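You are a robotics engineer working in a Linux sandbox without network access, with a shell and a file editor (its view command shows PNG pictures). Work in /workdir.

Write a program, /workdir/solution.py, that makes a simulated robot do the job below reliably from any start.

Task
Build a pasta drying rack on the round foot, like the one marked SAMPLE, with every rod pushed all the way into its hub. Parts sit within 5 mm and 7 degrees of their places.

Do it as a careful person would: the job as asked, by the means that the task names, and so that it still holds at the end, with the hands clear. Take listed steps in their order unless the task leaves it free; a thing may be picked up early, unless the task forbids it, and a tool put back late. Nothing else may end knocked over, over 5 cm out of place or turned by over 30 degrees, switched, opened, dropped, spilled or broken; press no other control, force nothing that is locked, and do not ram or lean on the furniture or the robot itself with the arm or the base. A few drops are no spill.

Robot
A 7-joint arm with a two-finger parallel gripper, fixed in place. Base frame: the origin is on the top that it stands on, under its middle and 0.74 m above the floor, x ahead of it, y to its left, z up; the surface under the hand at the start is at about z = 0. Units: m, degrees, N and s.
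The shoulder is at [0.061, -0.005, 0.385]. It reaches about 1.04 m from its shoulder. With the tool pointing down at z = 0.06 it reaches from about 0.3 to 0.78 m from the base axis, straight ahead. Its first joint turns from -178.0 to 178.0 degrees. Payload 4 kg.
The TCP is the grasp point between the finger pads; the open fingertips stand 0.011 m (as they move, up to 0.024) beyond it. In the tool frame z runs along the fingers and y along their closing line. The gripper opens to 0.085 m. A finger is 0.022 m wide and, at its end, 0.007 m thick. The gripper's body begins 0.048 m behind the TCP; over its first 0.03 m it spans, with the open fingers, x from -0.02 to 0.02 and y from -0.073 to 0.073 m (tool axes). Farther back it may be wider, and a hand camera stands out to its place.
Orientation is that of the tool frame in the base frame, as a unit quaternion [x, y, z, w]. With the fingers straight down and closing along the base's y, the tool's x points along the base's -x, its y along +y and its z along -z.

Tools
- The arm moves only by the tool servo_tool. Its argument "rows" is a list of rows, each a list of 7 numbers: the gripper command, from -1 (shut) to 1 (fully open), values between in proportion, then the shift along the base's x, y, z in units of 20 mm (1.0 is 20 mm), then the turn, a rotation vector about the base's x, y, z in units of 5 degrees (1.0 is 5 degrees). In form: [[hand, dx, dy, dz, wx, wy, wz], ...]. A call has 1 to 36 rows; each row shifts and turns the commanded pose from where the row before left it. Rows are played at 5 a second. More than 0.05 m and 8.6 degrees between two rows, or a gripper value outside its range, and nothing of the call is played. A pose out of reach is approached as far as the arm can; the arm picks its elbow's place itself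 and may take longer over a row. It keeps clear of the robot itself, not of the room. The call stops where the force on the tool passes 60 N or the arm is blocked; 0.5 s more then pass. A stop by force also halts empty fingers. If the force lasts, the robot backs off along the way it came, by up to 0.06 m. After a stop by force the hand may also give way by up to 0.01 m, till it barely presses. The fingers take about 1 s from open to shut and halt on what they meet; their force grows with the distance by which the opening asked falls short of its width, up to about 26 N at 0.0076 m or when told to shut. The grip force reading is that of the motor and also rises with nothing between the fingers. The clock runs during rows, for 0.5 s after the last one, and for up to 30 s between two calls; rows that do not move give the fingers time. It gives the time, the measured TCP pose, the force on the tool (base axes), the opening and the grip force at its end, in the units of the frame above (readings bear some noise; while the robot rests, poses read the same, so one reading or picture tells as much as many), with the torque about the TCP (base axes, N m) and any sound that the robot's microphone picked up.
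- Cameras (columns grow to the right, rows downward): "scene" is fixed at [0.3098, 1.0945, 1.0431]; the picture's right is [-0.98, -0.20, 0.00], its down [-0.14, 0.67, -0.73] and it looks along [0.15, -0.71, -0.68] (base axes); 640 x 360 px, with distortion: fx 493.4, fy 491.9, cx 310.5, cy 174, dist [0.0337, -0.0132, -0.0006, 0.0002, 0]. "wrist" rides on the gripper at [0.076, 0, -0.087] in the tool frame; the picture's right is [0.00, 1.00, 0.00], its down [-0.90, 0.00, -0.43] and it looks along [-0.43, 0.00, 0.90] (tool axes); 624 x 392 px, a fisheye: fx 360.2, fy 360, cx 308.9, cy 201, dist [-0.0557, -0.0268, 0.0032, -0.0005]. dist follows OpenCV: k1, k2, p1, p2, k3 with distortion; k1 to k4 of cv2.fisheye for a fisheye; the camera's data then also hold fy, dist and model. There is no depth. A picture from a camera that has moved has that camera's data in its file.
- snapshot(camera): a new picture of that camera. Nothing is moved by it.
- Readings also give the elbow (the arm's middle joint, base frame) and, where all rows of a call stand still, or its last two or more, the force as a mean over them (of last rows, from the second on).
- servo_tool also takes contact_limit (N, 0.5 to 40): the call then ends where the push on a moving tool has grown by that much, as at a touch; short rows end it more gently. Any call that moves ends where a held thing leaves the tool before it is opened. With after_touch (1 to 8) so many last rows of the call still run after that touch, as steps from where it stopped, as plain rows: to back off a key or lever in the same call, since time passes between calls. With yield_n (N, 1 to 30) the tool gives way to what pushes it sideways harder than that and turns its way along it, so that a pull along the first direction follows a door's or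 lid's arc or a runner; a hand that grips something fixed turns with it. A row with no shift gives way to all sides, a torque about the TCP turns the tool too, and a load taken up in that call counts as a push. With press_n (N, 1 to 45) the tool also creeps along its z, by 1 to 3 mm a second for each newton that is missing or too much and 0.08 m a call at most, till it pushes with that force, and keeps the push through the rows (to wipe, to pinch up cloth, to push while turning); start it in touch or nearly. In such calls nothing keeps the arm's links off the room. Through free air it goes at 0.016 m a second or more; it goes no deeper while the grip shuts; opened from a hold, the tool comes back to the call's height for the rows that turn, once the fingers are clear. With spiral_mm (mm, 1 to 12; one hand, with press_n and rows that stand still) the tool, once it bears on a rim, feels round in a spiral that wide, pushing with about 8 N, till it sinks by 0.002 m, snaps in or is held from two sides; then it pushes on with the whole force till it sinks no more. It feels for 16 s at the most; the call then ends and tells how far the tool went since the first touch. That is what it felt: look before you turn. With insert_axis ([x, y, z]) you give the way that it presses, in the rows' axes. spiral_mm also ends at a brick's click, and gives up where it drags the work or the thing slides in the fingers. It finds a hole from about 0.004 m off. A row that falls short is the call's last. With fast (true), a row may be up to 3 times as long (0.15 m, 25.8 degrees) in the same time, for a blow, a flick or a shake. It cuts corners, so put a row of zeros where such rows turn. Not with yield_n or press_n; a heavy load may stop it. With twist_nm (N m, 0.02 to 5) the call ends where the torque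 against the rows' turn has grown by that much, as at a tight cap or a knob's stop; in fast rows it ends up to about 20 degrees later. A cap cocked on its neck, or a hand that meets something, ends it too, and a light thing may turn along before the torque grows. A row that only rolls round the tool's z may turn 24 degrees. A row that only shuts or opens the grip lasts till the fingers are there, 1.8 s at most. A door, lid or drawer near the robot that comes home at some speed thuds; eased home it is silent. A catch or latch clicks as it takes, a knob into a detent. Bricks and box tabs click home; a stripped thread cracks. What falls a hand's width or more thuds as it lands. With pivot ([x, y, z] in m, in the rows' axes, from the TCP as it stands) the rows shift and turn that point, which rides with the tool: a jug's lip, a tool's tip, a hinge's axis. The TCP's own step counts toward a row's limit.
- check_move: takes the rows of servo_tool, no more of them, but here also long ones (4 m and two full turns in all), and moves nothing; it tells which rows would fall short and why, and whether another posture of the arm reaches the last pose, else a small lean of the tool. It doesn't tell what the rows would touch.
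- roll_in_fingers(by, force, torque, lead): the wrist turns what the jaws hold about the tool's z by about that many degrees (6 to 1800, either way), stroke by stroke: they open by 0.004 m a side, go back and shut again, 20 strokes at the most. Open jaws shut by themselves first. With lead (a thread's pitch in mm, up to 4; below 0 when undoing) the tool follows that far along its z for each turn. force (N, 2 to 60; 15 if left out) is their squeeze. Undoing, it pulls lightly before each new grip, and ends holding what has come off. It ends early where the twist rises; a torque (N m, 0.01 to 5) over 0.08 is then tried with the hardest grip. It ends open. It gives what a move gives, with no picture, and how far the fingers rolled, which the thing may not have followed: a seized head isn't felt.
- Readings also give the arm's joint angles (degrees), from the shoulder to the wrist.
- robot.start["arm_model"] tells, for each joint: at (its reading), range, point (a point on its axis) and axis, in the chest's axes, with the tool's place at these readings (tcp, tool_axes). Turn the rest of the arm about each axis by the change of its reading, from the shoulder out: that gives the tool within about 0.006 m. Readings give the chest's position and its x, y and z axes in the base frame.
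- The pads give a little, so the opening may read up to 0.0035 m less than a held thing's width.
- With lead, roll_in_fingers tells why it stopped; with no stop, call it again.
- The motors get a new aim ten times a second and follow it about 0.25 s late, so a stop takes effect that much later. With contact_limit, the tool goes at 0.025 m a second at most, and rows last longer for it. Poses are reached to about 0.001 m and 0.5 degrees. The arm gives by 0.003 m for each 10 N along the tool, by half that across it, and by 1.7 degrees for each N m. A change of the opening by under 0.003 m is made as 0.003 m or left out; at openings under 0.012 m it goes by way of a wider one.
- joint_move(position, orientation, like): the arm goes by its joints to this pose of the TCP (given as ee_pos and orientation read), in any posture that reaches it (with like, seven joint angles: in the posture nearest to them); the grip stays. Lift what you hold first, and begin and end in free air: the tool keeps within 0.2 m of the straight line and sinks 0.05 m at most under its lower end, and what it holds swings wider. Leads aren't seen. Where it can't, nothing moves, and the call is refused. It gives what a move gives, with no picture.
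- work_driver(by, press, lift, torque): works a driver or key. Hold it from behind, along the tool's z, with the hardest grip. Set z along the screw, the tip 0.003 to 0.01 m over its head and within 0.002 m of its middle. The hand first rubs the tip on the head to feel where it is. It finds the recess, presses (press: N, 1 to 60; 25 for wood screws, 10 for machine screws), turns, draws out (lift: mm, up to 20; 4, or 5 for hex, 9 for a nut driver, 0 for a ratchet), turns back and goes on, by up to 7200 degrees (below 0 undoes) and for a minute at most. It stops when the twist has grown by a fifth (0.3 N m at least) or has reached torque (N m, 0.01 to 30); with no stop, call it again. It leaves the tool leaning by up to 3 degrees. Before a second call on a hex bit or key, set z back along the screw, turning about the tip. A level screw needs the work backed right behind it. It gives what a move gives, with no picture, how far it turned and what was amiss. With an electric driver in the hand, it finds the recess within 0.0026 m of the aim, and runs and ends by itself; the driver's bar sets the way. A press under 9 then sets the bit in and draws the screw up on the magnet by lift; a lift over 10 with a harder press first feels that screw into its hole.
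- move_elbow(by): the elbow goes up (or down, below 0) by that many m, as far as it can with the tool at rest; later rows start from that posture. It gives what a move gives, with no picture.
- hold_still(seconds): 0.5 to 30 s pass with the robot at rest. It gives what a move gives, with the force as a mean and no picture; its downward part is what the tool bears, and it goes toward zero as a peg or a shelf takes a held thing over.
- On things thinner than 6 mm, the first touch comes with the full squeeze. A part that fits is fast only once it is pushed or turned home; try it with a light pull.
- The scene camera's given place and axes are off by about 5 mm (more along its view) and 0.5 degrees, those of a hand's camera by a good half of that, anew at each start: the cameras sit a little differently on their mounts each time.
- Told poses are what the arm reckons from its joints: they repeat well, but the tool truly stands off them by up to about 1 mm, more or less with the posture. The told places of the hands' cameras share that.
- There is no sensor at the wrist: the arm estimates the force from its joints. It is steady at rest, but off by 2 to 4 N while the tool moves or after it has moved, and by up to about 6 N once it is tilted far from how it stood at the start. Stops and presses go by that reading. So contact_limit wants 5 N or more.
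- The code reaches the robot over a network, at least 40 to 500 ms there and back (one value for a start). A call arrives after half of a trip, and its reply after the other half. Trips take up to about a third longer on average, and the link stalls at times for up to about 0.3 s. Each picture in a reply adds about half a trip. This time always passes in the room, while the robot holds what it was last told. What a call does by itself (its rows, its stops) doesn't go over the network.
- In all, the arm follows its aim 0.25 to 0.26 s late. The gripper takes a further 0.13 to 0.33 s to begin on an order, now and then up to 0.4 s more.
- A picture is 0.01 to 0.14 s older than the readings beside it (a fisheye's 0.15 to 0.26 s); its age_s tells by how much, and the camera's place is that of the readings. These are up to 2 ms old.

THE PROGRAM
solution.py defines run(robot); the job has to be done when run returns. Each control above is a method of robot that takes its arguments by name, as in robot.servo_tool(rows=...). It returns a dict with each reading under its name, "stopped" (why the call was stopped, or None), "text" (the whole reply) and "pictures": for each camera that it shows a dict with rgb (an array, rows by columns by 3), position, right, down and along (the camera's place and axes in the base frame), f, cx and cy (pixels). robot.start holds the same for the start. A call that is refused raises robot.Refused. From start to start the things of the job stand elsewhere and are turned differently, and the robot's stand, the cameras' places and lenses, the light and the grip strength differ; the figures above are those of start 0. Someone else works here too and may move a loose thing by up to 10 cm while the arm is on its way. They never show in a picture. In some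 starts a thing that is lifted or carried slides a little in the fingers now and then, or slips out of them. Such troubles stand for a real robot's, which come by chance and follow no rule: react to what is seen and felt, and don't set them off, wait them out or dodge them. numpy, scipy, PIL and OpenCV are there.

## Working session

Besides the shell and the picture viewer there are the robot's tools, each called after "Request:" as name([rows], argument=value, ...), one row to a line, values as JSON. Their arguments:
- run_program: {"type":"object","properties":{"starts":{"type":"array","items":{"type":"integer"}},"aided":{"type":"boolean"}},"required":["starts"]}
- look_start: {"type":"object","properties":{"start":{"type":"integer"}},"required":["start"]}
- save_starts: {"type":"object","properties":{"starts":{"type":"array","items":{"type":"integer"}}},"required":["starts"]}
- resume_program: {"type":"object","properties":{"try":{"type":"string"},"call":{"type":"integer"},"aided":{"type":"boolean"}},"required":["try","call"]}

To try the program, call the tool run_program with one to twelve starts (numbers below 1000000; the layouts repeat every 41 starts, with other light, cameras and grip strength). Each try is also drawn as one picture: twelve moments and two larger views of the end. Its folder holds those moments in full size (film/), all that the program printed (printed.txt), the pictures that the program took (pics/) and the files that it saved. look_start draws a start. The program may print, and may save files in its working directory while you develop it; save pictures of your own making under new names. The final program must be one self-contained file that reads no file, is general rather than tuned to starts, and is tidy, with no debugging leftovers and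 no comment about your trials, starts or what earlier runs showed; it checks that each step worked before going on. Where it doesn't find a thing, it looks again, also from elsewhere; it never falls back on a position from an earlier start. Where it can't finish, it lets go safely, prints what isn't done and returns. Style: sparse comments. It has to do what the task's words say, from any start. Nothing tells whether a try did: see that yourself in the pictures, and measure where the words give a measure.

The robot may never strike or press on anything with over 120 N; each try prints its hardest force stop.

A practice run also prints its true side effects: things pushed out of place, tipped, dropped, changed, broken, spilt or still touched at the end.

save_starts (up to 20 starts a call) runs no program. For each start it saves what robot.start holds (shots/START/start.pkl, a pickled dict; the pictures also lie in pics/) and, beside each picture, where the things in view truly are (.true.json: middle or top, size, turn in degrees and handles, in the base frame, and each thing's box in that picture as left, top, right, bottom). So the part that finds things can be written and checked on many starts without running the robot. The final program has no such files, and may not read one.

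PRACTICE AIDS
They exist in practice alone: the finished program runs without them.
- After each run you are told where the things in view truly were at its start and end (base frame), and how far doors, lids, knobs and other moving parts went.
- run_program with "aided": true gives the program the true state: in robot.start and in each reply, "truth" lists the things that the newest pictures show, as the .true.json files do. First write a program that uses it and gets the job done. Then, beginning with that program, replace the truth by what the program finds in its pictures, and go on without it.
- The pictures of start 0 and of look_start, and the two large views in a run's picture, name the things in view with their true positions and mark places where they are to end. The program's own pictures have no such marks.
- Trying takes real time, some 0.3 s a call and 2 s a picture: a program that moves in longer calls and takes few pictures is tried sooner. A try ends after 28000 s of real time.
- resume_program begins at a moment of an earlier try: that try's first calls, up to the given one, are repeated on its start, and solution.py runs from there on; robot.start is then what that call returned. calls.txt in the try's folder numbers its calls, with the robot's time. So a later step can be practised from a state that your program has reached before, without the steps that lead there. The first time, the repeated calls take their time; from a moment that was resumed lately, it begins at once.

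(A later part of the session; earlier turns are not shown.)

```bash
cd /workdir && cat src/p2c_fit.py src/p3_kin.py src/p4_arm.py
```

```text
# ---------------------------------------------------------------- measuring things

def outline(kind, eye):
    """Points and tangents of the edges that a turned part shows to an eye, in its own frame."""
    r, z = np.array(PROFILE[kind]).T
    normal = unit(np.c_[np.diff(z), -np.diff(r)])
    level = normal[:, 0] * r[:-1] - normal[:, 1] * (eye[2] - z[:-1])
    points, tangents = [], []
    for j in range(1, len(r) - 1):
        out = toward(np.linspace(0, 360, int(24 + 900 * r[j]), endpoint=False))
        below, above = (normal[k, 0] * (out @ eye) > level[k] for k in (j - 1, j))
        keep = (below != above) | (below & (normal[j - 1] @ normal[j] < (0.8 if kind == 'rod' else 0.3)))
        points.append(out[keep] * r[j] + z[j] * UP)
        tangents.append(np.cross(UP, out[keep]))
        if abs(level[j]) < normal[j, 0] * flat(eye):
            t = np.linspace(0, 1, int((z[j + 1] - z[j]) / 0.003) + 3)[1:-1, None]
            graze = np.degrees(np.arccos(level[j] / normal[j, 0] / flat(eye)))
            for out in toward(bearing(eye) + np.array([-graze, graze])):
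                a, b = out * r[j] + z[j] * UP, out * r[j + 1] + z[j + 1] * UP
                points.append(a + t * (b - a))
                tangents.append(unit(b - a) + 0 * t)
    points, tangents = np.vstack(points), np.vstack(tangents)
    ray = points[:, None] + unit(eye - points)[:, None] * np.geomspace(0.003, 0.18, 40)[:, None]
    peg = PEG_H * (kind in PEG_TURN)
    solid = np.interp(ray[..., 2], z[1:] + np.arange(len(z) - 1) * 1e-9, r[1:], left=0)
    solid = np.maximum(solid, 0.011 * ((ray[..., 2] > z[-1]) & (ray[..., 2] < z[-1] + peg)))
    keep = np.all(flat(ray) > solid - 0.0004, 1)
    return points[keep], tangents[keep]


def peg_outline(kind, eye):
    base, t = HEIGHT[kind] * UP, np.linspace(-0.75, 0.75, 7)[:, None]
    points, tangents = [], []
    for out in toward(PEG_TURN[kind] + np.arange(4) * 90.):
        side = np.cross(UP, out)
        for z in (PEG_H, 0.)[:1 + int(out @ eye > 0.025)]:
            points.append(base + z * UP + PEG_HALF * (out + t * side))
            tangents.append(side + 0 * t)
        if max(out @ eye, side @ eye) > 0.025:
            points.append(base + PEG_HALF * (out + side) + (1 + t[1::2]) * PEG_H / 2 * UP)
            tangents.append(UP + 0 * t[1::2])
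    return np.vstack(points), np.vstack(tangents)


def contrast(view, points, tangents, offsets):
    """Colour change across edges at the given offsets (px), with their pixels and normals."""
    uv = view.pixels(points)
    along = unit(view.pixels(points + 1e-4 * tangents) - uv + 1e-12)
    normal = along[:, ::-1] * [1, -1]
    spots = uv[:, None] + offsets[:, None] * normal[:, None]
    step = sum(k * sample(view.smooth, spots + (k * 0.6 * normal + j * along)[:, None]) for k in (-1, 1) for j in (-1, 0, 1))
    return np.linalg.norm(step, axis=-1) / 3.6, uv, normal


def peg_turn(kind, views, p, R=np.eye(3)):
    """The turn about its own axis at which a part's peg fits the pictures best."""
    angles, scores = np.arange(0, 90, 2.), []
    for turned in R @ spin(angles[:, None] * UP):
        total = []
        for view in views:
            points, tangents = peg_outline(kind, (view.eye - p) @ turned)
            edge = contrast(view, p + points @ turned.T, tangents @ turned.T, np.array([-0.8, 0, 0.8]))[0]
            total.append(np.sqrt(edge.max(1)).mean())
        scores.append(np.mean(total))
    return angles[np.argmax(scores)]


def fit(kind, views, place, spread, widths=(10, 6, 3, 2, 1.5, 1.5), peg=False, start=0., upto=np.inf):
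    """Fits place(x) -> (position, rotation) to the part's edges; x has the given spread about 0.

    Returns x, and for the worst view the share of the edges that lie where they should.
    """
    spread = np.asarray(spread, float)
    x = start + 0 * spread
    for width in widths:
        offsets = np.arange(-width, width + 0.1, 0.5)
        found, (p, R) = [], place(x)
        for view in views:
            eye = (view.eye - p) @ R
            points, tangents = map(np.vstack, zip(*[part(kind, eye) for part in (outline, peg_outline)[:1 + peg]]))
            seen = view.sees(p + points @ R.T, view.pixels(p + points @ R.T)) & (points[:, 2] < upto)
            if seen.sum() < 12:
                return x, 0.
            edge, uv, normal = contrast(view, p + points[seen] @ R.T, tangents[seen] @ R.T, offsets)
            left, middle, right = edge[:, :-2], edge[:, 1:-1], edge[:, 2:]
            peak = offsets[1:-1] + 0.25 * (left - right) / np.minimum(left - 2 * middle + right, -1e-6)
            merit = np.sqrt(middle) * ((middle > left) & (middle >= right)) * np.exp(-(offsets[1:-1] / width) ** 2)
            best = np.arange(len(uv)), merit.argmax(1)
            trust = np.clip((middle[best] - 2.5) / 6, 0, 1) * (merit[best] > 0)
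            found.append((points[seen], uv + normal * np.clip(peak[best], -width, width)[:, None], normal, trust))

        def misses(x):
            p, R = place(x)
            return np.concatenate([dot(v.pixels(p + f[0] @ R.T) - f[1], f[2]) for v, f in zip(views, found)])

        miss, trust = misses(x), np.concatenate([f[3] for f in found])
        slope = np.array([misses(x + d) - miss for d in np.diag(spread * 0.01)]).T * 100
        change = np.zeros(len(x))
        for scale in np.maximum(np.array([0.7, 0.35, 0.2, 0.2]) * width, 0.5):
            weight = trust / (1 + ((miss + slope @ change) / scale) ** 2) ** 2 / scale ** 2 / 6
            change = -np.linalg.solve(slope.T * weight @ slope + np.eye(len(x)), slope.T * weight @ miss + x / spread)
        x = x + change * spread
    good = np.split((np.abs(misses(x)) < 1.2) & (trust > 0.2), np.cumsum([len(f[3]) for f in found])[:-1])
    return x, min(g.mean() for g in good)


def measure(part, views, shift, turn, axes=np.eye(3), pivot=None, starts=((0, 0, 0),), **options):
    """(quality, part) after fitting, with the spreads of shift and turn given in the axes."""
    pivot = part.p if pivot is None else pivot

    def place(x):
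        turned = spin(axes @ x[3:])
        return pivot + axes @ x[:3] + turned @ (part.p - pivot), turned @ part.R

    best = 0., part
    for start in starts:
        x, quality = fit(part.kind, views, place, np.r_[shift, turn] + 1e-7, start=np.pad(start, (0, 6 - len(start))), **options)
        if quality > best[0] + 0.05:
            best = quality, Part(part.kind, *place(x))
        if quality > 0.75:
            break
    return best


def end_shift(rod, views, way, reach=0.012):
    """By how much the rod must slide that way for its ends to fit the edges best."""
    shifts = np.arange(-reach, reach, 0.0002)
    total, count = 0 * shifts, 0 * shifts + 2
    for view in views:
        points, tangents = outline('rod', (view.eye - rod.p) @ rod.R)
        ends = (np.abs(tangents[:, 2]) < 0.9) & (points[:, 2] * (way @ rod.axis) > 0)
        points = (rod.p + shifts[:, None, None] * way + points[ends] @ rod.R.T).reshape(-1, 3)
        edge, uv, _ = contrast(view, points, np.tile(tangents[ends] @ rod.R.T, (len(shifts), 1)), np.zeros(1))
        seen = view.sees(points, uv).reshape(len(shifts), -1)
        total += (np.log(edge + 2).reshape(seen.shape) * seen).sum(1)
        count += seen.sum(1)
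    return shifts[np.argmax(total / count * (1 - 0.2 * np.abs(shifts) / reach) - np.abs(shifts))]


def fit_standing(kind, views, p):
    """(quality, part) for a part that stands upright near p."""
    quality, part = measure(Part(kind, p), views, [0.01, 0.01, 0], [0, 0, 0])
    if kind in PEG_TURN and quality > 0.4:
        part = Part.standing(kind, part.p, peg_turn(kind, views, part.p))
        part = measure(part, views, [0.003, 0.003, 0], [0, 0, 5], widths=(2.5, 2, 1.5, 1.5), peg=True)[1]
    return quality, part


def fallen_guesses(kind, view, spot, count=4):
    """The likeliest ways for a part to rest near the spot, going by the edges in one view."""
    spots = spot + grid(*[np.arange(-0.14, 0.14, 0.004)] * 2, [0])
    spots = spots[view.read(view.wood, spots + RADIUS[kind] * UP)[0] > 0.5]
    step = {'rod': 3, 'post': 5}.get(kind, 15)
    ways = [(turn, tilt) for tilt in RESTING_TILTS[kind] for turn in range(0, (180 if kind == 'rod' else 360) if tilt % 180 else 1, step)]
    scores = np.zeros((len(ways), len(spots)))
    for score, way in zip(scores, ways if len(spots) else ()):
        part = Part.resting(kind, np.zeros(3), *way)
        edge, along = (a @ part.R.T for a in outline(kind, (view.eye - spot - part.p) @ part.R))
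        edge, along = (a[np.linspace(0, len(a) - 1, 44).astype(int)] for a in (edge + part.p, along))
        across = 0.0025 * unit(np.cross(along, view.eye - spot - edge))
        ends = PROFILE[kind][0][1] + 0.003, PROFILE[kind][-1][1] - 0.003 + PEG_H * (kind in PEG_TURN)
        wood, seen = view.read(view.wood, spots[:, None] + part.point(np.linspace(*ends, 14)[:, None]))
        solid = (1 - ((1 - wood) * seen).mean(1)) ** 6 * (seen.mean(1) > 0.25)
        keep = solid > 0.3
        if keep.any():
            (a, seen_a), (b, seen_b) = (view.read(view.smooth, spots[keep, None] + edge + k * across) for k in (-1, 1))
            seen = seen_a & seen_b
            score[keep] = solid[keep] * (np.tanh(np.linalg.norm(a - b, axis=-1) / 45) * seen).sum(1) / (seen.sum(1) + 15)
    guesses, (turns, tilts) = [], np.array(ways).T
    while len(guesses) < count and scores.max(initial=0) > 0.15:
        i, j = np.unravel_index(scores.argmax(), scores.shape)
        guesses.append(Part.resting(kind, spots[j], *ways[i]))
        alike = (tilts == tilts[i]) & (np.abs(wrap(turns - turns[i], 180 if kind == 'rod' else 360)) < 25)
        scores[np.ix_(alike, flat(spots - spots[j]) < 0.02)] = 0
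    return guesses


def fit_fallen(kind, views, spot):
    """(quality, part) for a part that rests near the spot in any way, on the table or on other things."""
    found = [(0., None)]
    for view in views:
        for guess in fallen_guesses(kind, view, spot):
            ray, slopes = view.eye - guess.middle, (0, 10, -10) if kind in ('rod', 'post') else (0,)
            axes = Part.lying(kind, guess.p, guess.yaw - 90).R
            for rise, slope in grid([0, 0.012, 0.024], slopes):
                turned = spin(slope * axes[:, 0]) @ guess.R
                part = Part(kind, guess.middle + ray * rise / ray[2] - MIDDLE[kind] * turned[:, 2], turned)
                quality, part = measure(part, views, [0.008] * 3, [8, 8, 0], part.R, part.middle)
                if kind in PEG_TURN:
                    quality -= 0.2 * (1 - share_of(views, 'wood', part.point(HEIGHT[kind] + 0.008)[None])[0])
                if part.middle[2] > RADIUS[kind] * (kind != 'foot') - 0.008 and (kind == 'rod' or share_of(views, 'wood', part.middle[None])[0]):
                    found.append((quality, part))
    return max(found, key=lambda f: f[0])


def hanging(home, out, swing=0.):
    """A rod in its hole. The farther it stands out of it, the more it droops."""
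    mouth, turned = home.point(NOSE), spin(swing * UP) @ spin(-DROOP / (1 - 50 * out) * home.R[:, 0])
    return Part('rod', mouth + turned @ (home.point(-out) - mouth), turned @ home.R)


def fit_spoke(home, views):
    """(quality, rod) for the rod in a hole."""
    mouth, starts = home.point(NOSE), [(0, 0, 0, 0, swing) for swing in (0, 3.5, -3.5)]
    views = [view for view in views if view.read(view.wood, hanging(home, 0).point(np.array([[-0.07], [-0.09]])))[1].all()]
    found = [measure(hanging(home, out), views, [0.001, 0.0005, 0.004], [0.7, 4, 0], home.R, mouth, starts, upto=-0.03)
             for out in (0, 0.006, 0.011) if views]
    quality, rod = max(found, key=lambda f: f[0] - 8 * abs((f[1].p - home.p) @ home.axis), default=(0., home))
    swing = bearing(mouth - rod.point(-ROD_HALF)) - bearing(home.axis)
    rod = hanging(home, 0, swing)
    return quality, hanging(home, end_shift(rod, views, -rod.axis - 0.4 * UP), swing)


def fit_mount(views, foot):
    """The camera's offset from its told place, from several views of the foot."""
    def place(x):
        for view in views:
            view.remount(x[2:])
        return foot.p + [x[0], x[1], 0], foot.R

    x, quality = fit('foot', views, place, [0.01, 0.01] + [0.003] * 3 + [0.3] * 3, (14, 10, 6, 3, 2, 1.5, 1.5))
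    place(x)
    return quality, x[2:]


# ---------------------------------------------------------------- reach and clearance

SHOULDER = np.array([0.06, 0., 0.385])
UPPER_ARM, FOREARM, HAND, EASY_REACH = 0.4208, 0.3143, 0.3095, 0.46
HAND_BALLS = np.array(
    [[0, 0, -z, 0.042] for z in (0.095, 0.13, 0.165, 0.2)] + [[0, 0, -0.25, 0.062], [0, 0, -0.31, 0.065]]
    + [[-0.043, 0, -0.105, 0.025], [0.078, 0, -0.1, 0.025], [0, 0, -0.06, 0.022]]
    + [b for k in (-1, 1) for b in ([0.062, k * 0.028, -0.155, 0.027], [0, k * 0.047, -0.058, 0.025])])
MAST = [-0.052, 0.182, 0.1, -0.052, 0.182, 1.0, 0.032]
STAND = [[0.06, 0, 0.1, 0.06, 0, 0.42, 0.048]] + [[x, -0.11, 0.087, x, 0.205, 0.087, 0.02] for x in (0.109, 0.07, 0.03)]


def frames(poses):
    s = np.asarray(poses, float)
    angles = np.stack([s[..., 3], s[..., 5], -s[..., 4]], -1).reshape(-1, 3)
    return (Rot.from_euler('ZXY', angles, degrees=True).as_matrix() @ FLIP).reshape(s.shape[:-1] + (3, 3))


def angles_of(R):
    heading, roll, pitch = Rot.from_matrix(R @ FLIP).as_euler('ZXY', degrees=True)
    return np.array([heading, -pitch, roll])


def azimuth(p):
    return bearing(p[..., :3] - SHOULDER)


def poses_at(point, angles):
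    poses = np.c_[np.broadcast_to(point, (len(angles), 3)), angles]
    poses[:, 3] = azimuth(poses) + wrap(poses[:, 3] - azimuth(poses))
    return poses


def moved(poses, by):
    poses = np.array(poses, float)
    poses[..., :3] += by
    return poses


def backed(poses, distance):
    return moved(poses, -distance * frames(poses)[..., 2])


def hand_balls(opening, load=()):
    y, z = opening / 2, tip_depth(opening)
    fingers = [[0, k * (y + dy), z - dz, r] for k in (-1, 1)
               for dy, dz, r in ((0.002, 0.009, 0.011), (0.005, 0.028, 0.013), (0.014, 0.05, 0.017))]
    return np.vstack([HAND_BALLS, fingers, np.reshape(load, (-1, 4))])


def posture(poses):
    """Elbow, wrist and strain (1 is a joint's limit) with the elbow up."""
    R = frames(poses)
    x, z = R[..., 0], R[..., 2]
    wrist = poses[:, :3] - HAND * z
    v = wrist - SHOULDER
    out, span = unit(v * [1, 1, 0]), np.linalg.norm(v, axis=1)
    bent = np.arccos(np.clip((span ** 2 - UPPER_ARM ** 2 - FOREARM ** 2) / (2 * UPPER_ARM * FOREARM), -1, 1))
    lift = np.arctan2(flat(v), v[:, 2]) - np.arctan2(FOREARM * np.sin(bent), UPPER_ARM + FOREARM * np.cos(bent))
    elbow = SHOULDER + UPPER_ARM * (np.sin(lift)[:, None] * out + np.cos(lift)[:, None] * UP)
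    fore = unit(wrist - elbow)
    nod = np.degrees(np.arctan2(dot(z, np.cross(np.cross(UP, out), fore)), dot(z, fore)))
    kink = np.degrees(np.arccos(np.clip(dot(z, fore), -1, 1)))
    turn = poses[:, 3] - azimuth(poses)
    twist = turn + wrap(np.degrees(np.arctan2(dot(np.cross(x, fore), z), dot(x, fore))) - turn)
    # The wrist may pass through its straight position only within the plane of the arm.
    nod = np.where((np.abs(dot(z, np.cross(UP, out))) < 0.05) & (nod > -30), np.maximum(nod, 9), nod)
    strain = np.max([(span - 0.66) / 0.068, (0.31 - span) / 0.052, (28 - nod) / 20, (kink - 95) / 18, (np.abs(twist) - 130) / 60,
                     (0.17 - flat(v)) / 0.06, (8 - np.degrees(lift)) / 20, 0 * span], 0)
    return elbow, wrist, strain


def segment_gaps(points, bars):
    a, d = bars[:, :3], bars[:, 3:6] - bars[:, :3]
    length = dot(d, d) + 1e-12
    along = points @ d.T - dot(a, d)
    t = np.clip(along / length, 0, 1)
    square = dot(points, points)[..., None] - 2 * points @ a.T + dot(a, a) - 2 * t * along + t * t * length
    return np.sqrt(np.maximum(square, 0)) - bars[:, 6]


class Room:
    """Obstacles: bars (end, end, radius) and upright drums (x, y, radius, bottom, top)."""

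    def __init__(self, bars=(), drums=()):
        self.bars = np.array([MAST] + list(bars) + STAND, float)
        self.drums = np.array([[0, 0, 9., -1., 0.]] + list(drums), float)

    def gaps(self, balls, bars=slice(None)):
        p, d = balls[..., :3], self.drums
        side = flat(p[..., None, :2] - d[:, :2]) - d[:, 2]
        over = np.maximum(d[:, 3] - p[..., 2:], p[..., 2:] - d[:, 4])
        drums = np.hypot(np.maximum(side, 0), np.maximum(over, 0)) + np.minimum(np.maximum(side, over), 0)
        return np.minimum(drums.min(-1), segment_gaps(p, self.bars[bars]).min(-1)) - balls[..., 3]

    def check(self, poses, balls):
        """Clearance and strain of each pose."""
        elbow, wrist, strain = posture(poses)
        hand = poses[:, None, :3] + balls[:, :3] @ frames(poses).transpose(0, 2, 1)
        hand = np.dstack([hand, np.broadcast_to(balls[:, 3], hand.shape[:2])])
        t = np.array([0, 0.25, 0.5, 0.75])[:, None]
        arm = np.hstack([elbow[:, None] + t * (end - elbow)[:, None] for end in (wrist, SHOULDER)])
        arm = np.dstack([arm, np.full(arm.shape[:2], 0.052)])
        return np.minimum(self.gaps(hand).min(1), self.gaps(arm, slice(-len(STAND))).min(1)), strain

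    def cost(self, poses, balls):
        gap, strain = self.check(poses, balls)
        cost = 2 * strain ** 2 + 3 * np.clip(1 - gap / 0.035, 0, 1) ** 2
        return np.where((gap > 0.006) & (strain < 1), cost, np.inf)

    def route(self, start, goal, balls):
        """Legs of poses from start to goal that stay in reach and clear of everything."""
        ends = np.array([start, goal])
        end_gap, end_strain = self.check(ends, balls)
        a, b = polar(ends)
        rng, n = np.random.default_rng(0), 1500
        vias = np.tile([a, a, b, b], (n, 1, 1))
        wild = rng.choice([0, 0.5, 1, 2], (n, 2, 1))
        vias[:, 1:3, :2] += wild * rng.normal(size=(n, 2, 2)) * [8, 0.05]
        vias[:, 1:3, 2] += rng.random((n, 2)) ** 0.7 * np.maximum(0.52 - vias[:, 1:3, 2], 0)
        vias[::2, 1:3, 2] = rng.uniform(max(a[2], b[2]), max(a[2], b[2], 0.52), (n // 2, 1))
        vias[:, 1:3, 3:] += (wild > 0.7) * rng.random((n, 2, 1)) * ([b - a, a - b] * np.ones(6))[:, 3:]
        vias[:, 1:3, 5] *= rng.choice([0, 1], (n, 2))
        vias[0] = a, a, b, b
        order = np.argsort(steps(vias[:, :-1], vias[:, 1:]).sum(1), kind='stable')
        for margin, tries in ((0.04, 500), (0.025, n), (0.01, n)):
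            for way in vias[order[:tries]]:
                legs = [cartesian(np.linspace(u, v, int(2 * k) + 2))
                        for u, v, k in zip(way, way[1:], steps(way[:-1], way[1:])) if k > 0]
                path = np.vstack([ends[:1]] + legs)
                away = np.linalg.norm(path[:, None, :3] - ends[:, :3], axis=2)
                need = np.minimum(margin, (end_gap + 0.1 * away).min(1)) - 0.004
                limit = np.maximum(0.97, (end_strain + 0.05 - 2 * away).max(1))
                if np.all(posture(path)[2] < limit) and np.all(self.check(path, balls)[0] > need):
                    return [leg[1:] for leg in legs]
        raise NoWay('found no free way for the arm')


def polar(poses):
    az = azimuth(poses)
    return np.c_[az, flat(poses[:, :3] - SHOULDER), poses[:, 2], poses[:, 3] - az, poses[:, 4:]]


def cartesian(s):
    p = SHOULDER + toward(s[:, 0]) * s[:, 1:2]
    return np.c_[p[:, :2], s[:, 2], s[:, 3] + s[:, 0], s[:, 4:]]


def steps(u, v):
    """Rows needed between polar poses."""
    d = v - u
    arc = np.radians(d[..., 0]) * np.maximum(u[..., 1], v[..., 1])
    shift = np.sqrt(arc ** 2 + d[..., 1] ** 2 + d[..., 2] ** 2)
    turn = np.sqrt((np.abs(d[..., 3]) + np.abs(d[..., 0]) / 2) ** 2 + d[..., 4] ** 2 + d[..., 5] ** 2)
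    return np.hypot(shift / 0.04, np.maximum(turn, np.abs(d[..., 0] + d[..., 3])) / 7.5)


def obstacles(parts):
    """Bars and drums that stand for the parts."""
    bars, drums = [], []
    for part in parts:
        x, y, z = part.p
        if part.kind == 'rod':
            bars.append([*part.point(-0.076), *part.point(0.076), RADIUS['rod']])
        elif part.kind == 'cradle':
            bars += [[*part.point(s) - 0.095 * part.R[:, 0], *part.point(s) + 0.095 * part.R[:, 0], 0.008] for s in (-0.05, 0.05)]
        elif part.kind == 'sample':
            drums += [[x, y, 0.085, 0, 0.05], [x, y, 0.03, 0, 0.36], [x, y, 0.175, 0.18, 0.315]]
        elif part.axis[2] < 0.9:
            bars.append([*part.point(0.01), *part.point(HEIGHT[part.kind]), RADIUS[part.kind] + 0.004])
        else:
            drums.append([x, y, RADIUS[part.kind], z, z + HEIGHT[part.kind]])
            if part.kind in PEG_TURN:
                drums.append([x, y, 0.011, z, z + HEIGHT[part.kind] + PEG_H])
    return bars, drums


# ---------------------------------------------------------------- grasps

PITCHES, ROLLS = np.arange(-45, 46, 7.5), np.arange(-40, 41, 10)
ROCKING = ((0.0004, 0.0017), (0.0002, 0.0025), (-0.0012, 0.0025), (0.0018, 0.0025))
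BODY_WIDTH = {'post': 0.0276, 'hub': 0.055, 'knob': 0.0315, 'rod': 0.012}
HOVER, SIGHT, AWKWARD = 0.07, (-0.022, 0.058), 30.


def by_peg(part):
    return part.upright and part.kind in PEG_TURN


def grip_width(part):
    return 0.016 if by_peg(part) else BODY_WIDTH[part.kind]


def gape(width):
    """The opening with which the fingers go around something that wide."""
    return width + min(0.02, 1.2 * width)


def grasp_angles(part):
    if by_peg(part):
        return grid(part.yaw + PEG_TURN[part.kind] + np.arange(4) * 90, PITCHES, [0])
    if part.upright:
        return grid(azimuth(part.p) + np.arange(0, 360, 30), np.r_[PITCHES, 52.5, 60], [0])
    headings = bearing(part.axis) + np.array([0, 180])
    if part.kind == 'rod':
        return grid(headings, PITCHES[1:-1], [-20, -10, 0, 10, 20]) if part.cradled else grid(headings, PITCHES, [-5, 0, 5])
    angles = grid(headings, np.arange(-60, 61, 7.5), [0])
    slant = np.abs(frames(poses_at(part.p, angles))[..., 2] @ part.axis)
    return angles[slant < (0.8 if part.kind == 'post' else 1)]


def grasps(part, angles):
    """Poses that take a standing part by its peg, if it has one, and else by its body."""
    pitch, roll = np.radians(angles[:, 1:2]), np.radians(angles[:, 2:])
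    steep = np.cos(pitch) * np.cos(roll)
    corner = 0.011 * np.abs(np.sin(pitch)) * np.cos(roll) + 0.02 * np.abs(np.sin(roll))
    point, inset = part.middle, 0.011 + 0 * pitch
    if by_peg(part):
        point = part.point(HEIGHT[part.kind]) + (0.0015 + corner + 0.011 * steep) * UP
    elif part.kind == 'rod':
        point = part.point(0.02 * np.sign(toward(angles[:, 0]) @ part.axis)[:, None])
        inset = np.minimum(((0.0125 if part.cradled else 0.0048) - corner) / steep, 0.0104)
    elif not part.upright:
        inset = np.minimum((RADIUS[part.kind] - 0.003 - corner) / steep, 0.008)
    return backed(poses_at(point, angles), tip_depth(grip_width(part)) - inset)


def in_hand(part, pose, p, R):
    """A part in the tool's frame, once the fingers have shut on it and squared it."""
    if part.upright:
        held = Part.standing(part.kind, part.p, pose[3] - PEG_TURN.get(part.kind, 0))
    else:
        sense = np.sign(toward(pose[3]) @ part.axis)
        tilt = np.degrees(np.arccos(part.axis[2] * (sense if part.kind == 'rod' else 1)))
        held = Part.lying(part.kind, part.p, pose[3] + 180 * (sense < 0 and part.kind != 'rod'), tilt)
        held.p = part.middle - MIDDLE[part.kind] * held.axis
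    held = held.seen_from(p, R)
    held.p[1] = 0
    return held


def placings(held, point, angles):
    """Poses that put the held part's origin at the point."""
    poses = poses_at(point, angles)
    return moved(poses, -frames(poses) @ held.p)


def level_pitch(held):
    """The pitch at which a held rod is level, or any other held part upright."""
    x, _, z = held.axis
    return np.degrees(np.arctan2(z, x) if held.kind == 'rod' else np.arctan2(x, -z))


def resting_pitch(held):
    """The pitch for setting a held part down, and its tilt then: upright if the hand can, else lying."""
    pitch = level_pitch(held)
    if held.kind == 'rod':
        return pitch, 90
    return (pitch, 0) if abs(pitch) < 66 else (pitch - 90 * np.sign(pitch), 90)


def set_poses(held, spot, headings):
    pitch, tilt = resting_pitch(held)
    height = Part.resting(held.kind, spot, 0, tilt).middle[2]
    return placings(Part(held.kind, held.middle), at(spot, height), grid(headings, [pitch], [0]))


def lean_cost(poses):
    return (poses[:, 4] ** 2 + poses[:, 5] ** 2) / 900


def seat_on(below, kind):
    return Part.standing(kind, below.p + HEIGHT[below.kind] * UP, below.yaw + PEG_TURN[below.kind])


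def spoke(hub, hole):
    """The place of a rod that is all the way in a hole; its axis points at the hub."""
    direction = hub.yaw + 90 * hole
    return Part.lying('rod', hub.p + HOLE_Z * UP + (HOLE_END + ROD_HALF) * toward(direction), direction + 180)


def entry_costs(rod, leans, room):
    """The cost of putting a rod into its place with each pitch and roll."""
    poses = grasps(rod, np.c_[np.full(len(leans), bearing(rod.axis)), leans])
    way = [poses, moved(poses, -0.034 * rod.axis), moved(poses, -SIGHT[0] * rod.axis + SIGHT[1] * UP), backed(poses, HOVER)]
    cost = room.cost(np.vstack(way), hand_balls(gape(BODY_WIDTH['rod']))).reshape(len(way), -1)
    return cost.max(0) + leans[:, 1] ** 2 / 1500


# ---------------------------------------------------------------- the arm

class Arm:
    """Moves the hand and keeps track of the pose that it was last told."""

    def __init__(self, robot):
        self.robot = robot
        self.read(robot.start)
        self.opening = 0. if self.reading['finger_force'] > 8 else min(self.width, 0.085)
        self.pose = np.r_[self.p, azimuth(self.p) + self.reading['joint angles'][6], 0, 0]
        self.settle()

    def read(self, reading):
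        self.reading = reading
        self.p = np.array(reading['ee_pos'], float)
        self.R = Rot.from_quat(reading['orientation']).as_matrix()
        self.width = reading['grip_width']

    def settle(self):
        self.pose = np.r_[self.p, self.pose[3:] + wrap(angles_of(self.R) - self.pose[3:])]
        self.aim_p, self.aim_R = self.p.copy(), self.R.copy()

    def play(self, poses, rest=0, **options):
        """Plays one row for each pose; tells whether the hand got to the last."""
        poses = np.vstack([poses] + [poses[-1]] * rest)
        poses[:, 3] = self.pose[3] + wrap(np.diff(poses[:, 3], prepend=self.pose[3])).cumsum()
        p = np.vstack([self.aim_p, poses[:, :3]])
        R = np.concatenate([[self.aim_R], frames(poses)])
        turns = Rot.from_matrix(R[1:] @ R[:-1].transpose(0, 2, 1)).as_rotvec(degrees=True)
        hand = np.full(len(poses), np.clip(self.opening / 0.0425 - 1, -1, 1))
        rows = np.c_[hand, np.diff(p, axis=0) / 0.02, turns / 5].round(6)
        for i in range(0, len(rows), 36):
            self.read(self.robot.servo_tool(rows=rows[i:i + 36].tolist(), **options))
            k = min(i + 36, len(rows))
            self.pose, self.aim_p, self.aim_R = poses[k - 1], p[k], R[k]
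            miss = Rot.from_matrix(self.R @ R[k].T).as_rotvec(degrees=True)
            if self.reading['stopped'] or np.linalg.norm(self.p - p[k]) > 0.012 or np.linalg.norm(miss) > 3:
                # An arm that only gives under a load keeps its aim.
                if self.reading['stopped'] or np.linalg.norm(self.reading['force']) < 12:
                    self.settle()
                return False
        if rest and not options:
            self.aim_p = self.aim_p + 0.3 * (self.p - self.aim_p)
            self.aim_R = spin(0.3 * miss) @ self.aim_R
        return True

    def line(self, goal, step=0.02, rest=0, **options):
        goal = np.array(goal, float)
        goal[3] = self.pose[3] + wrap(goal[3] - self.pose[3])
        d = goal - self.pose
        n = int(max(np.linalg.norm(d[:3]) / step, np.abs(d[3:]).sum() / 6)) + 1
        return self.play(np.linspace(self.pose, goal, n + 1)[1:], rest, **options)

    def follow(self, legs):
        """Plays a route in stages, between which the elbow is kept from swinging out."""
        poses = np.vstack([np.vstack([leg[::-2][::-1], leg[-1]]) for leg in legs] or [self.pose])
        stages = np.array_split(poses, len(poses) // 16 + 1)
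        for stage in stages:
            arrived = self.play(stage, rest=int(stage is stages[-1]))
            self.raise_elbow()
            if not arrived:
                return False
        return True

    def grip(self, opening):
        self.opening = opening
        hand = float(np.clip(opening / 0.0425 - 1, -1, 1))
        self.read(self.robot.servo_tool(rows=[[hand, 0, 0, 0, 0, 0, 0]]))
        return self.width

    def raise_elbow(self):
        sag = posture(self.pose[None])[0][0, 2] - self.reading['elbow'][2]
        if sag > 0.012 and not self.reading['stopped']:
            self.read(self.robot.move_elbow(by=float(min(sag, 0.1))))

    def wound_up(self):
        return abs(self.reading['joint angles'][2]) > 75

    def unwind(self):
        """Brings the shoulder's joints back to their usual posture, with the hand where it is."""
        q = self.reading['joint angles']
        like = [float(azimuth(self.p)), abs(q[1]), 0., q[3], 0., q[5], q[6]]
        with contextlib.suppress(self.robot.Refused):
            self.read(self.robot.joint_move(position=self.reading['ee_pos'], orientation=self.reading['orientation'], like=like))
            self.settle()
```

```bash
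cd /workdir && sed -n 1,450p src/p5_job.py
```

```text
# ---------------------------------------------------------------- the job

class Job:
    def __init__(self, robot):
        self.robot, self.arm = robot, Arm(robot)
        self.mount = np.zeros(6)
        self.maps, self.middle = [], azimuth(self.arm.p)
        self.fixed, self.loose, self.lost, self.stack, self.spokes = [], [], [], [], {}
        self.slots, self.pushed = [], []
        self.held, self.span, self.slid = None, 0., False
        self.setbacks, self.rng = 0, np.random.default_rng(0)
        eye, axes = lens_frame(robot.start['pictures']['wrist'])
        self.lens = (eye - self.arm.p) @ self.arm.R, axes @ self.arm.R

    # ------------------------------------------------------------ moving and looking

    def parts(self):
        return self.fixed + self.loose + self.stack + list(self.spokes.values())

    def room(self, without=(), extra=()):
        bars, drums = obstacles(part for part in self.parts() + list(extra) if part not in without)
        behind_the_robot = [[*(SHOULDER - 2.17 * toward(self.middle + turn))[:2], 2., 0., 2.] for turn in (-25, 25)]
        return Room(bars, drums + behind_the_robot)

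    def hand(self):
        return hand_balls(self.arm.width, self.held.balls()) if self.held else hand_balls(self.arm.opening)

    def carried(self):
        return self.held.carried_to(self.arm.p, self.arm.R)

    def variety(self, count):
        """Small random costs that make a repeated attempt choose differently."""
        return 0.7 * self.setbacks * self.rng.random(count)

    def check_hold(self):
        if self.held and self.arm.width < self.span - 0.004:
            self.lost.append(self.carried())
            self.held = None
            raise Trouble(f'the {self.lost[-1].kind} slipped out of the fingers')

    def go(self, pose):
        for _ in range(3):
            if self.arm.wound_up() and not self.held:
                aloft = cartesian(np.array([[azimuth(self.arm.p), 0.4, 0.55, 0, 0, 0]]))[0]
                self.arm.follow(self.room().route(self.arm.pose, aloft, self.hand()))
                if self.arm.p[2] > 0.5:
                    self.arm.unwind()
            arrived = self.arm.follow(self.room().route(self.arm.pose, pose, self.hand()))
            self.check_hold()
            if arrived:
                return
            if self.arm.reading['stopped']:
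                break
        raise Trouble('the arm did not get where it should')

    def go_to_best(self, poses, cost, excuse):
        """Goes to the cheapest of the poses to which a way is found; returns its index."""
        for i in np.argsort(cost)[:4]:
            if np.isfinite(cost[i]):
                with contextlib.suppress(NoWay):
                    self.go(poses[i])
                    return i
        raise NoWay(excuse)

    def line(self, pose, step=0.02, rest=0, **options):
        arrived = self.arm.line(pose, step, rest, **options)
        self.check_hold()
        return arrived

    def trace(self, poses):
        self.arm.play(np.array(poses), rest=2)
        self.check_hold()

    def look(self):
        reply = self.robot.snapshot(camera='wrist')
        picture, self.arm.width = reply['pictures']['wrist'], reply.get('grip_width', self.arm.width)
        self.check_hold()
        eye, axes = lens_frame(picture)
        R = Rot.from_matrix(axes.T @ self.lens[1]).as_matrix()
        return View(picture, eye - R @ self.lens[0], R, self.arm.width, self.mount)

    def look_at(self, point, distance, turns=(0, -45, 45)):
        """A view of the point from that far behind it, with the hand turned by about one of the turns."""
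        self.arm.opening = 0.085
        angles = grid(azimuth(point) + np.array(turns), range(-30, 51, 10), range(-30, 31, 10))
        poses = backed(poses_at(point, angles), distance)
        cost = self.room().cost(poses, self.hand()) + 2 * lean_cost(poses) + np.abs(wrap(angles[:, 0] - angles[0, 0])) / 90
        try:
            self.go_to_best(poses, cost + self.variety(len(cost)) / 2, 'found no place to look from')
        except NoWay:
            if distance > 0.45:
                raise
            return self.look_at(point, distance + 0.06, turns)
        return self.look()

    def look_twice(self, point, distance):
        return [self.look_at(point, distance, turns) for turns in ((50, 80, 25), (-50, -80, -25))]

    def overlook(self, direction, pitch):
        self.arm.opening = 0.085
        self.go(cartesian(np.array([[np.clip(direction, -80, 88), 0.35 + 0.005 * pitch, 0.47, 0, pitch, 0]]))[0])
        return self.look()

    def without_known(self, views):
        """The views with all known things left out, but for the foot, on which a part may lie."""
        bars, drums = obstacles(part for part in self.parts() if part.kind != 'foot')
        for view in views:
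            view.hide(bars + [[x, y, low, x, y, high, r] for x, y, r, low, high in drums if r < 0.1])
        return views

    # ------------------------------------------------------------ finding the parts

    def of_kind(self, kind):
        return [part for part in self.loose if part.kind == kind]

    def taken(self, but=None):
        spots = [(part.p, RADIUS[part.kind]) for part in self.loose + self.stack[:1] if part is not but and part.upright]
        for part in self.fixed:
            if part.kind == 'sample':
                spots.append((part.p, 0.1))
            else:
                spots += [(part.p + part.R @ [x, 0, z], 0.04) for x, z in grid([-0.06, 0, 0.06], [-0.04, 0.04])]
        return spots

    def survey(self):
        self.arm.opening = 0.085
        self.arm.line(moved(self.arm.pose, (0.46 - self.arm.p[2]) * UP), 0.04)
        start = azimuth(np.array(self.robot.start['ee_pos'])) + 7 * self.setbacks
        self.maps = [self.overlook(start + turn, 23) for turn in (0, 32, -32)]
        cradles = find_cradles(self.maps)
        self.middle = azimuth(sum(score ** 4 * unit(spot - SHOULDER) for score, spot, _ in cradles) + SHOULDER)
        for more in (((-55, 20), (-25, 40), (25, 40), (55, 20)), ((70, 30), (35, 15), (0, 35), (-35, 15), (-70, 30))):
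            self.maps += [self.overlook(self.middle + turn, pitch) for turn, pitch in more]
            cradles, (score, spot) = find_cradles(self.maps), find_sample(self.maps)
            if min(score / 0.22, *(found[0] / 0.55 for found in cradles)) > 0.85 ** self.setbacks:
                break
        else:
            raise Trouble('the sample and the two cradles of rods were not all found')
        self.middle = np.mean([azimuth(found[1]) for found in cradles])
        self.fixed = [Part('sample', spot)] + [Part.lying('cradle', spot, angle) for _, spot, angle in cradles]
        self.loose = [Part('rod', cradle.p + slot * SLOT_GAP * cradle.R[:, 0], cradle.R, cradled=True)
                      for cradle in self.fixed[1:] for slot in np.arange(-2.5, 3)]
        for kind in dict.fromkeys(sorted(ORDER, key=RADIUS.get, reverse=True)):
            found = find_standing(kind, self.maps, ORDER.count(kind), self.taken())
            self.loose += [Part(kind, spot) for score, spot in found if score > 0.3]

    def refresh(self, part, views, radius=0.13):
        """Updates a standing part from the views; tells whether it was found."""
        quality, found = fit_standing(part.kind, views, part.p)
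        if quality < 0.7:
            for score, spot in find_standing(part.kind, views, 2, self.taken(part), (part.p, radius)):
                if score > 0.2:
                    quality, found = max((quality, found), fit_standing(part.kind, views, spot), key=lambda f: f[0])
        if quality > 0.55:
            part.p, part.R = found.p, found.R
        return quality > 0.55

    def refresh_lying(self, part, view):
        starts = [(0, 0, 0)] + [(x, 0, z) for x, z in grid([0, -0.005, 0.005], [0, -0.007, 0.007])[1:]]
        axes = Part.lying(part.kind, part.p, bearing(part.axis)).R
        quality, found = measure(part, [view], [0.005, 0, 0.005], [0, 3, 0], axes, part.middle, starts)
        if quality > 0.55:
            part.p, part.R = found.p, found.R
        return quality > 0.55

    def inspect(self, part):
        """Looks at a standing part from near, then from farther off and from other sides."""
        for distance, turns in ((0.12, (0, -45, 45)), (0.24, (60, -60, 0)), (0.3, (-60, 0, 60))):
            if self.refresh(part, [self.look_at(part.point(HEIGHT[part.kind]), distance, turns)], distance + 0.02):
                return True
        return False

    def identify(self, kind, spot):
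        """Looks for a part near the spot, however it lies, and adds it to the loose ones."""
        spot = at(spot, 0)
        for needed, distance in ((0.42, 0.24), (0.58, 0.16)):
            quality, part = fit_fallen(kind, self.without_known(self.look_twice(spot + 0.02 * UP, distance)), spot)
            if quality < needed:
                return None
            spot = at(part.middle, 0)
        if part.upright:
            part = Part(kind, at(part.p, part.p[2] * (part.p[2] > 0.006)))
        self.loose.append(part)
        return part

    def seek(self, kind, near=None):
        """Finds one more part of the kind: near where it was last, else anywhere on the table."""
        def places():
            if near is not None:
                yield near
            self.maps = [self.overlook(self.middle + turn + 4 * self.setbacks, pitch)
                         for turn, pitch in ((-60, 20), (-40, 40), (-25, 10), (0, 40), (10, 10), (30, 40), (50, 15))]
            if kind != 'rod':
                yield from [spot for score, spot in find_standing(kind, self.maps, 1, self.taken()) if score > 0.4]
            yield from [spot for spot in stray_wood(kind, self.without_known(self.maps))
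                        if (spot - SHOULDER) @ toward(self.middle) > 0.03][:4]
            yield from [part.p for part in self.stack[:1] + self.fixed[1:]]

        for spot in places():
            part = self.identify(kind, spot)
            if part:
                return part
        raise Trouble(f'a {kind} was not found')

    def confirm(self, part):
        if self.inspect(part):
            return part
        self.loose.remove(part)
        return self.seek(part.kind, part.p)

    def take_stock(self):
        """Measures the camera's mounting on the foot, then makes sure of each standing part."""
        foot = self.confirm(self.of_kind('foot')[0]) if self.of_kind('foot') else self.seek('foot')
        views = [self.look_at(foot.point(0.03), distance, (turn, turn / 2)) for turn, distance in
                 ((90, 0.21), (90, 0.09), (0, 0.09), (-90, 0.09), (-90, 0.21), (0, 0.21))]
        quality, self.mount = fit_mount(views, foot)
        if quality < 0.6:
            self.mount = np.zeros(6)
            raise Trouble('the pictures of the foot do not agree')
        self.refresh(foot, views)
        for view in self.maps:
            view.remount(self.mount)
        for part in sorted(self.loose, key=lambda part: azimuth(part.p)):
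            if part.upright and part is not foot:
                self.confirm(part)
        for kind in ORDER:
            while len(self.of_kind(kind)) < ORDER.count(kind):
                self.seek(kind)

    # ------------------------------------------------------------ picking up and setting down

    def pick_costs(self, part, angles, extra=()):
        poses, balls = grasps(part, angles), hand_balls(gape(grip_width(part)))
        room = self.room([part], extra)
        return np.maximum(room.cost(backed(poses, 0.035), balls), room.cost(backed(poses, HOVER + 0.02), balls)) \
            + self.room([part] + self.loose + self.fixed[1:], extra).cost(moved(poses, 0.03 * UP), balls) / 4 \
            + 2 * posture(poses)[2] ** 8 + lean_cost(poses)

    def feel(self, view):
        """Measures how the part sits in the fingers; tells whether it could."""
        part, pads = self.held.carried_to(view.p, view.R), view.p + 0.014 * view.R[:, 2]
        starts = [(0, 0, 0), (0, 0, 0.005), (0.005, 0, 0), (-0.005, 0, 0), (0.01, 0, 0.002), (-0.01, 0, 0.002),
                  (0, 0, 0.002, 0, 6), (0, 0, 0.002, 0, -6), (0, 0, 0.002, 0, 14), (0, 0, 0.002, 0, -14)]
        quality, found = measure(part, [view], [0.006, 0.0004, 0.005], [0, 6, 0.5], view.R, pads, starts)
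        end, doubt = ROD_HALF * (part.kind == 'rod'), {'post': 0.004, 'rod': 0.0026}.get(part.kind, 0.002)
        if np.linalg.norm(found.point(end) - part.point(end)) < doubt and found.axis @ part.axis > np.cos(np.radians(2.6)):
            found = measure(part, [view], [0.003, 0.0004, 0], [0, 0.3 if end else 1, 0.5], view.R, pads)[1]
        else:
            self.slid = True
        if end:
            found = Part('rod', found.point(end_shift(found, [view], found.axis)), found.R)
        if quality > 0.55:
            self.held = found.seen_from(view.p, view.R)
        return quality > 0.55

    def pick(self, part, costs):
        """Shuts the fingers on a part with the grasp that suits costs(angles)."""
        arm, width = self.arm, grip_width(part)
        for _ in range(5):
            angles = grasp_angles(part)
            cost = self.pick_costs(part, angles) + costs(angles) + self.variety(len(angles))
            poses, arm.opening = grasps(part, angles), min(gape(width) + 0.02, 0.085)
            aimed = poses[self.go_to_best(backed(poses, HOVER), cost, f'the {part.kind} is out of reach')]
            view = self.look()
            if not (self.refresh(part, [view]) or self.inspect(part) if part.upright else self.refresh_lying(part, view)):
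                self.loose.remove(part)
                self.lost.append(part)
                raise Trouble(f'a {part.kind} is not where it was')
            poses = grasps(part, grasp_angles(part))
            pose = poses[np.abs(wrap(poses[:, 3:] - aimed[3:])).sum(1).argmin()]
            if flat(pose - aimed) < 0.012 and abs(wrap(pose[3] - aimed[3])) < 12 and flat(arm.p - view.p) < 0.002:
                break
        else:
            raise Trouble(f'the {part.kind} does not stay in one place')
        arm.opening = gape(width)
        self.line(backed(pose, 0.028), 0.015, rest=2)
        self.line(pose, 0.004, rest=1, contact_limit=8)
        if np.linalg.norm(arm.p - pose[:3]) > 0.003:
            raise Trouble(f'the fingers met something at the {part.kind}')
        self.loose.remove(part)
        if abs(arm.grip(0) - width) > 0.0025:
            self.lost.append(part)
            raise Trouble(f'the fingers missed the {part.kind}')
        self.held, self.span, self.slid = in_hand(part, arm.pose, arm.p, arm.R), width, False
        if part.cradled:
            self.slots.append(part)

    def lift(self):
        self.line(moved(self.arm.pose, 0.015 * UP), 0.006)
        way = unit(UP - 0.7 * self.arm.R[:, 2])
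        self.line(moved(self.arm.pose, 0.06 * way), 0.02, rest=1)
        self.feel(self.look())

    def let_go(self):
        """Opens the fingers and draws them back; returns the part where it was left."""
        arm = self.arm
        part, self.held = self.carried(), None
        arm.grip(self.span + 0.014)
        self.line(backed(arm.pose, 0.03), 0.01)
        arm.opening = min(gape(self.span) + 0.02, 0.085)
        self.line(backed(arm.pose, HOVER - 0.03), rest=2)
        return part

    def place_costs(self, part, angles, point, headings, room):
        """For each grasp, the least cost of putting the part down at the point."""
        known, costs = {}, []
        for pose in grasps(part, angles):
            held = in_hand(part, pose, pose[:3], frames(pose))
            pitch, tilt = resting_pitch(held)
            key = round(pitch), tilt
            if key not in known:
                known[key] = self.seat_costs(set_poses(held, point, headings), room, grip_width(part)).min() + tilt / 8
            costs.append(known[key])
        return np.array(costs)

    @staticmethod
    def seat_costs(poses, room, width):
        way = moved(poses, 0.03 * UP), moved(poses, 0.06 * UP), backed(poses, HOVER)
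        return np.max([room.cost(p, hand_balls(gape(width))) for p in way], 0) + 2 * posture(poses)[2] ** 8

    def free_spots(self, part, margin):
        """Places on the table, nearest first, where the part would have room."""
        spots = table_spots(0.015)
        reach, size = flat(spots - SHOULDER), ROD_HALF if part.kind == 'rod' else RADIUS[part.kind]
        spots = spots[(reach > 0.27) & (reach < 0.66) & (np.abs(azimuth(spots) - self.middle) < 65) & (azimuth(spots) < 80)]
        room = Room(*obstacles(other for other in self.fixed + self.loose + self.stack if other is not part))
        room.drums = room.drums[1:]
        spots = spots[room.gaps(np.c_[spots + 0.02 * UP, np.full(len(spots), size)]) > margin]
        ring = spots[:, None] + (size + 0.02) * toward(np.arange(0, 360, 30.))
        on_table = (share_of(self.maps, 'table', ring) > 0.3) | (flat(ring - part.p) < size + 0.05)
        spots = spots[on_table.mean(1) > 0.8]
        return spots[np.argsort(flat(spots - part.p))]

    def parking(self, part):
        """An open place on the table, in easy reach and away from the rack and the sample."""
        racks = np.array([other.p for other in self.fixed[:1] + self.stack + self.of_kind('foot') if other is not part])
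        for margin, apart in ((0.08, 0.32), (0.05, 0.29), (0.03, 0.26), (0.02, 0.22), (0.01, 0)):
            spots = self.free_spots(part, margin)
            spots = spots[flat(spots[:, None] - racks).min(1) > apart]
            if len(spots):
                cost = flat(spots - part.p) + 3 * np.abs(flat(spots - SHOULDER) - EASY_REACH) + self.variety(len(spots)) / 5
                return spots[cost.argmin()]
        raise Trouble(f'found no room for the {part.kind} on the table')

    def lower(self, ways):
        """Puts the held part down at the best of the poses ways(held); returns its index and the part."""
        poses = ways(self.held)
        cost = self.seat_costs(poses, self.room(), self.span) + np.abs(poses[:, 3] - self.arm.pose[3]) / 400
        if self.held.kind != 'rod':
            # A part that stays lying is easiest to stand up with its top away from the robot.
            cost -= 2 * dot(frames(poses) @ self.held.axis, toward(azimuth(poses)))
        i = self.go_to_best(moved(poses, 0.06 * UP), cost + flat(poses - self.arm.pose), f'found no way to set the {self.held.kind} down')
        self.feel(self.look())
        pose = ways(self.held)[i]
        self.line(moved(pose, 0.012 * UP), 0.015)
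        self.line(moved(pose, -0.001 * UP), 0.002, rest=1, contact_limit=8)
        return i, self.let_go()

    def set_down(self, spot):
        _, part = self.lower(lambda held: set_poses(held, spot, azimuth(spot) + np.arange(0, 360, 15)))
        if not part.upright:
            self.loose.append(Part.resting(part.kind, spot, bearing(part.axis), 90))
            return self.loose[-1]
        part = Part.standing(part.kind, spot, part.yaw)
        self.loose.append(part)
        return part if self.refresh(part, [self.look()], 0.02) else self.confirm(part)

    def slot_poses(self, held):
        """Six poses for each empty slot of the cradles that lay the held rod into it."""
        return np.vstack([placings(held, slot.p + 0.001 * UP, grid(bearing(slot.axis) + [0, 180], [level_pitch(held)], [-10, 0, 10]))
                          for slot in self.slots])

    def put_away(self):
        """Lays a held rod back into a cradle, where it can be gripped well, and anything else on the table."""
        if self.held.kind == 'rod' and self.slots:
            with contextlib.suppress(NoWay):
                self.loose.append(self.slots.pop(self.lower(self.slot_poses)[0] // 6))
                return self.loose[-1]
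        return self.set_down(self.parking(self.carried()))

    def shift(self, part, spot):
        """Takes a part to a spot on the table, and stands it up there if it can."""
        headings = azimuth(spot) + np.arange(0, 360, 30)
        self.pick(part, lambda angles: self.place_costs(part, angles, spot, headings, self.room([part])))
        self.lift()
        return self.set_down(spot)

    # ------------------------------------------------------------ making room

    @staticmethod
    def rack_plan(foot):
        """The parts of the finished rack: the stack from the post up, and the rods from the bottom up."""
        stack, rods = [foot], []
        for kind in ORDER[1:]:
            stack.append(seat_on(stack[-1], kind))
            if kind == 'hub':
                rods += [spoke(stack[-1], hole) for hole in range(4)]
        return stack[1:], rods

    def site_cost(self, foot):
        """How hard the rack is to build on the foot: the worst of its holes."""
        stack, rods = self.rack_plan(foot)
        room = self.room(self.loose + self.stack)
        if room.gaps(np.vstack([Part('rod', rod.point(-0.04), rod.R).balls() for rod in rods])).min() < 0.01:
            return np.inf
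        angles = grid([-15, 0, 15], [-30, -15, 0, 15, 30])
        stretch = 50 * max(abs(flat(foot.p - SHOULDER) - EASY_REACH) - 0.06, 0)
        return stretch + max((entry_costs(rod, angles, room) + (angles[:, 0] / 15) ** 2).min() for rod in rods)

    def better_site(self, foot):
        here = self.site_cost(foot)
        spots = self.free_spots(foot, 0.02)[:240] if here > 2.5 else []
        costs = [self.site_cost(Part('foot', spot, foot.R)) + 5 * flat(spot - foot.p) for spot in spots]
        return spots[np.argmin(costs)] if min(costs, default=np.inf) < here - 0.5 else None

    def place_foot(self):
        """Squares the foot's peg with the fingers, and moves the foot if the rack cannot be built where it stands."""
        foot = (self.of_kind('foot') or [self.seek('foot')])[0]
        for last in (False, False, True):
            self.pick(foot, lambda angles: 0)
            quality, foot = measure(self.let_go(), [self.look()], [0.003, 0.003, 0], [0, 0, 0])
            foot = Part.standing('foot', at(foot.p, 0), foot.yaw)
            self.loose.append(foot)
            if quality < 0.55:
                raise Trouble('the foot is not where it was')
            spot = None if last else self.better_site(foot)
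            if spot is None:
                break
            foot = self.shift(foot, spot)
        self.stack = [self.loose.pop()]

    def clear_site(self):
        """Moves hubs and the knob away if the rack's rods will be in the way of taking them."""
        foot = self.stack[0]
        stack, rods = self.rack_plan(foot)
        hubs = sorted(self.of_kind('hub'), key=lambda hub: flat(hub.p - foot.p))
        for part, level in zip(hubs[1:] + self.of_kind('knob'), (1, 2, 3)):
            built = stack[:1 + level] + rods[:4 * level]

            def cost_at(spot):
                there = Part(part.kind, spot, part.R)
                angles = grasp_angles(there)
                self.loose[self.loose.index(part)] = there
                cost = self.pick_costs(there, angles, built) + self.seat_choice(there, angles, stack[1 + level], built)
                self.loose[self.loose.index(there)] = part
                return cost.min()

            if cost_at(part.p) > 4:
```

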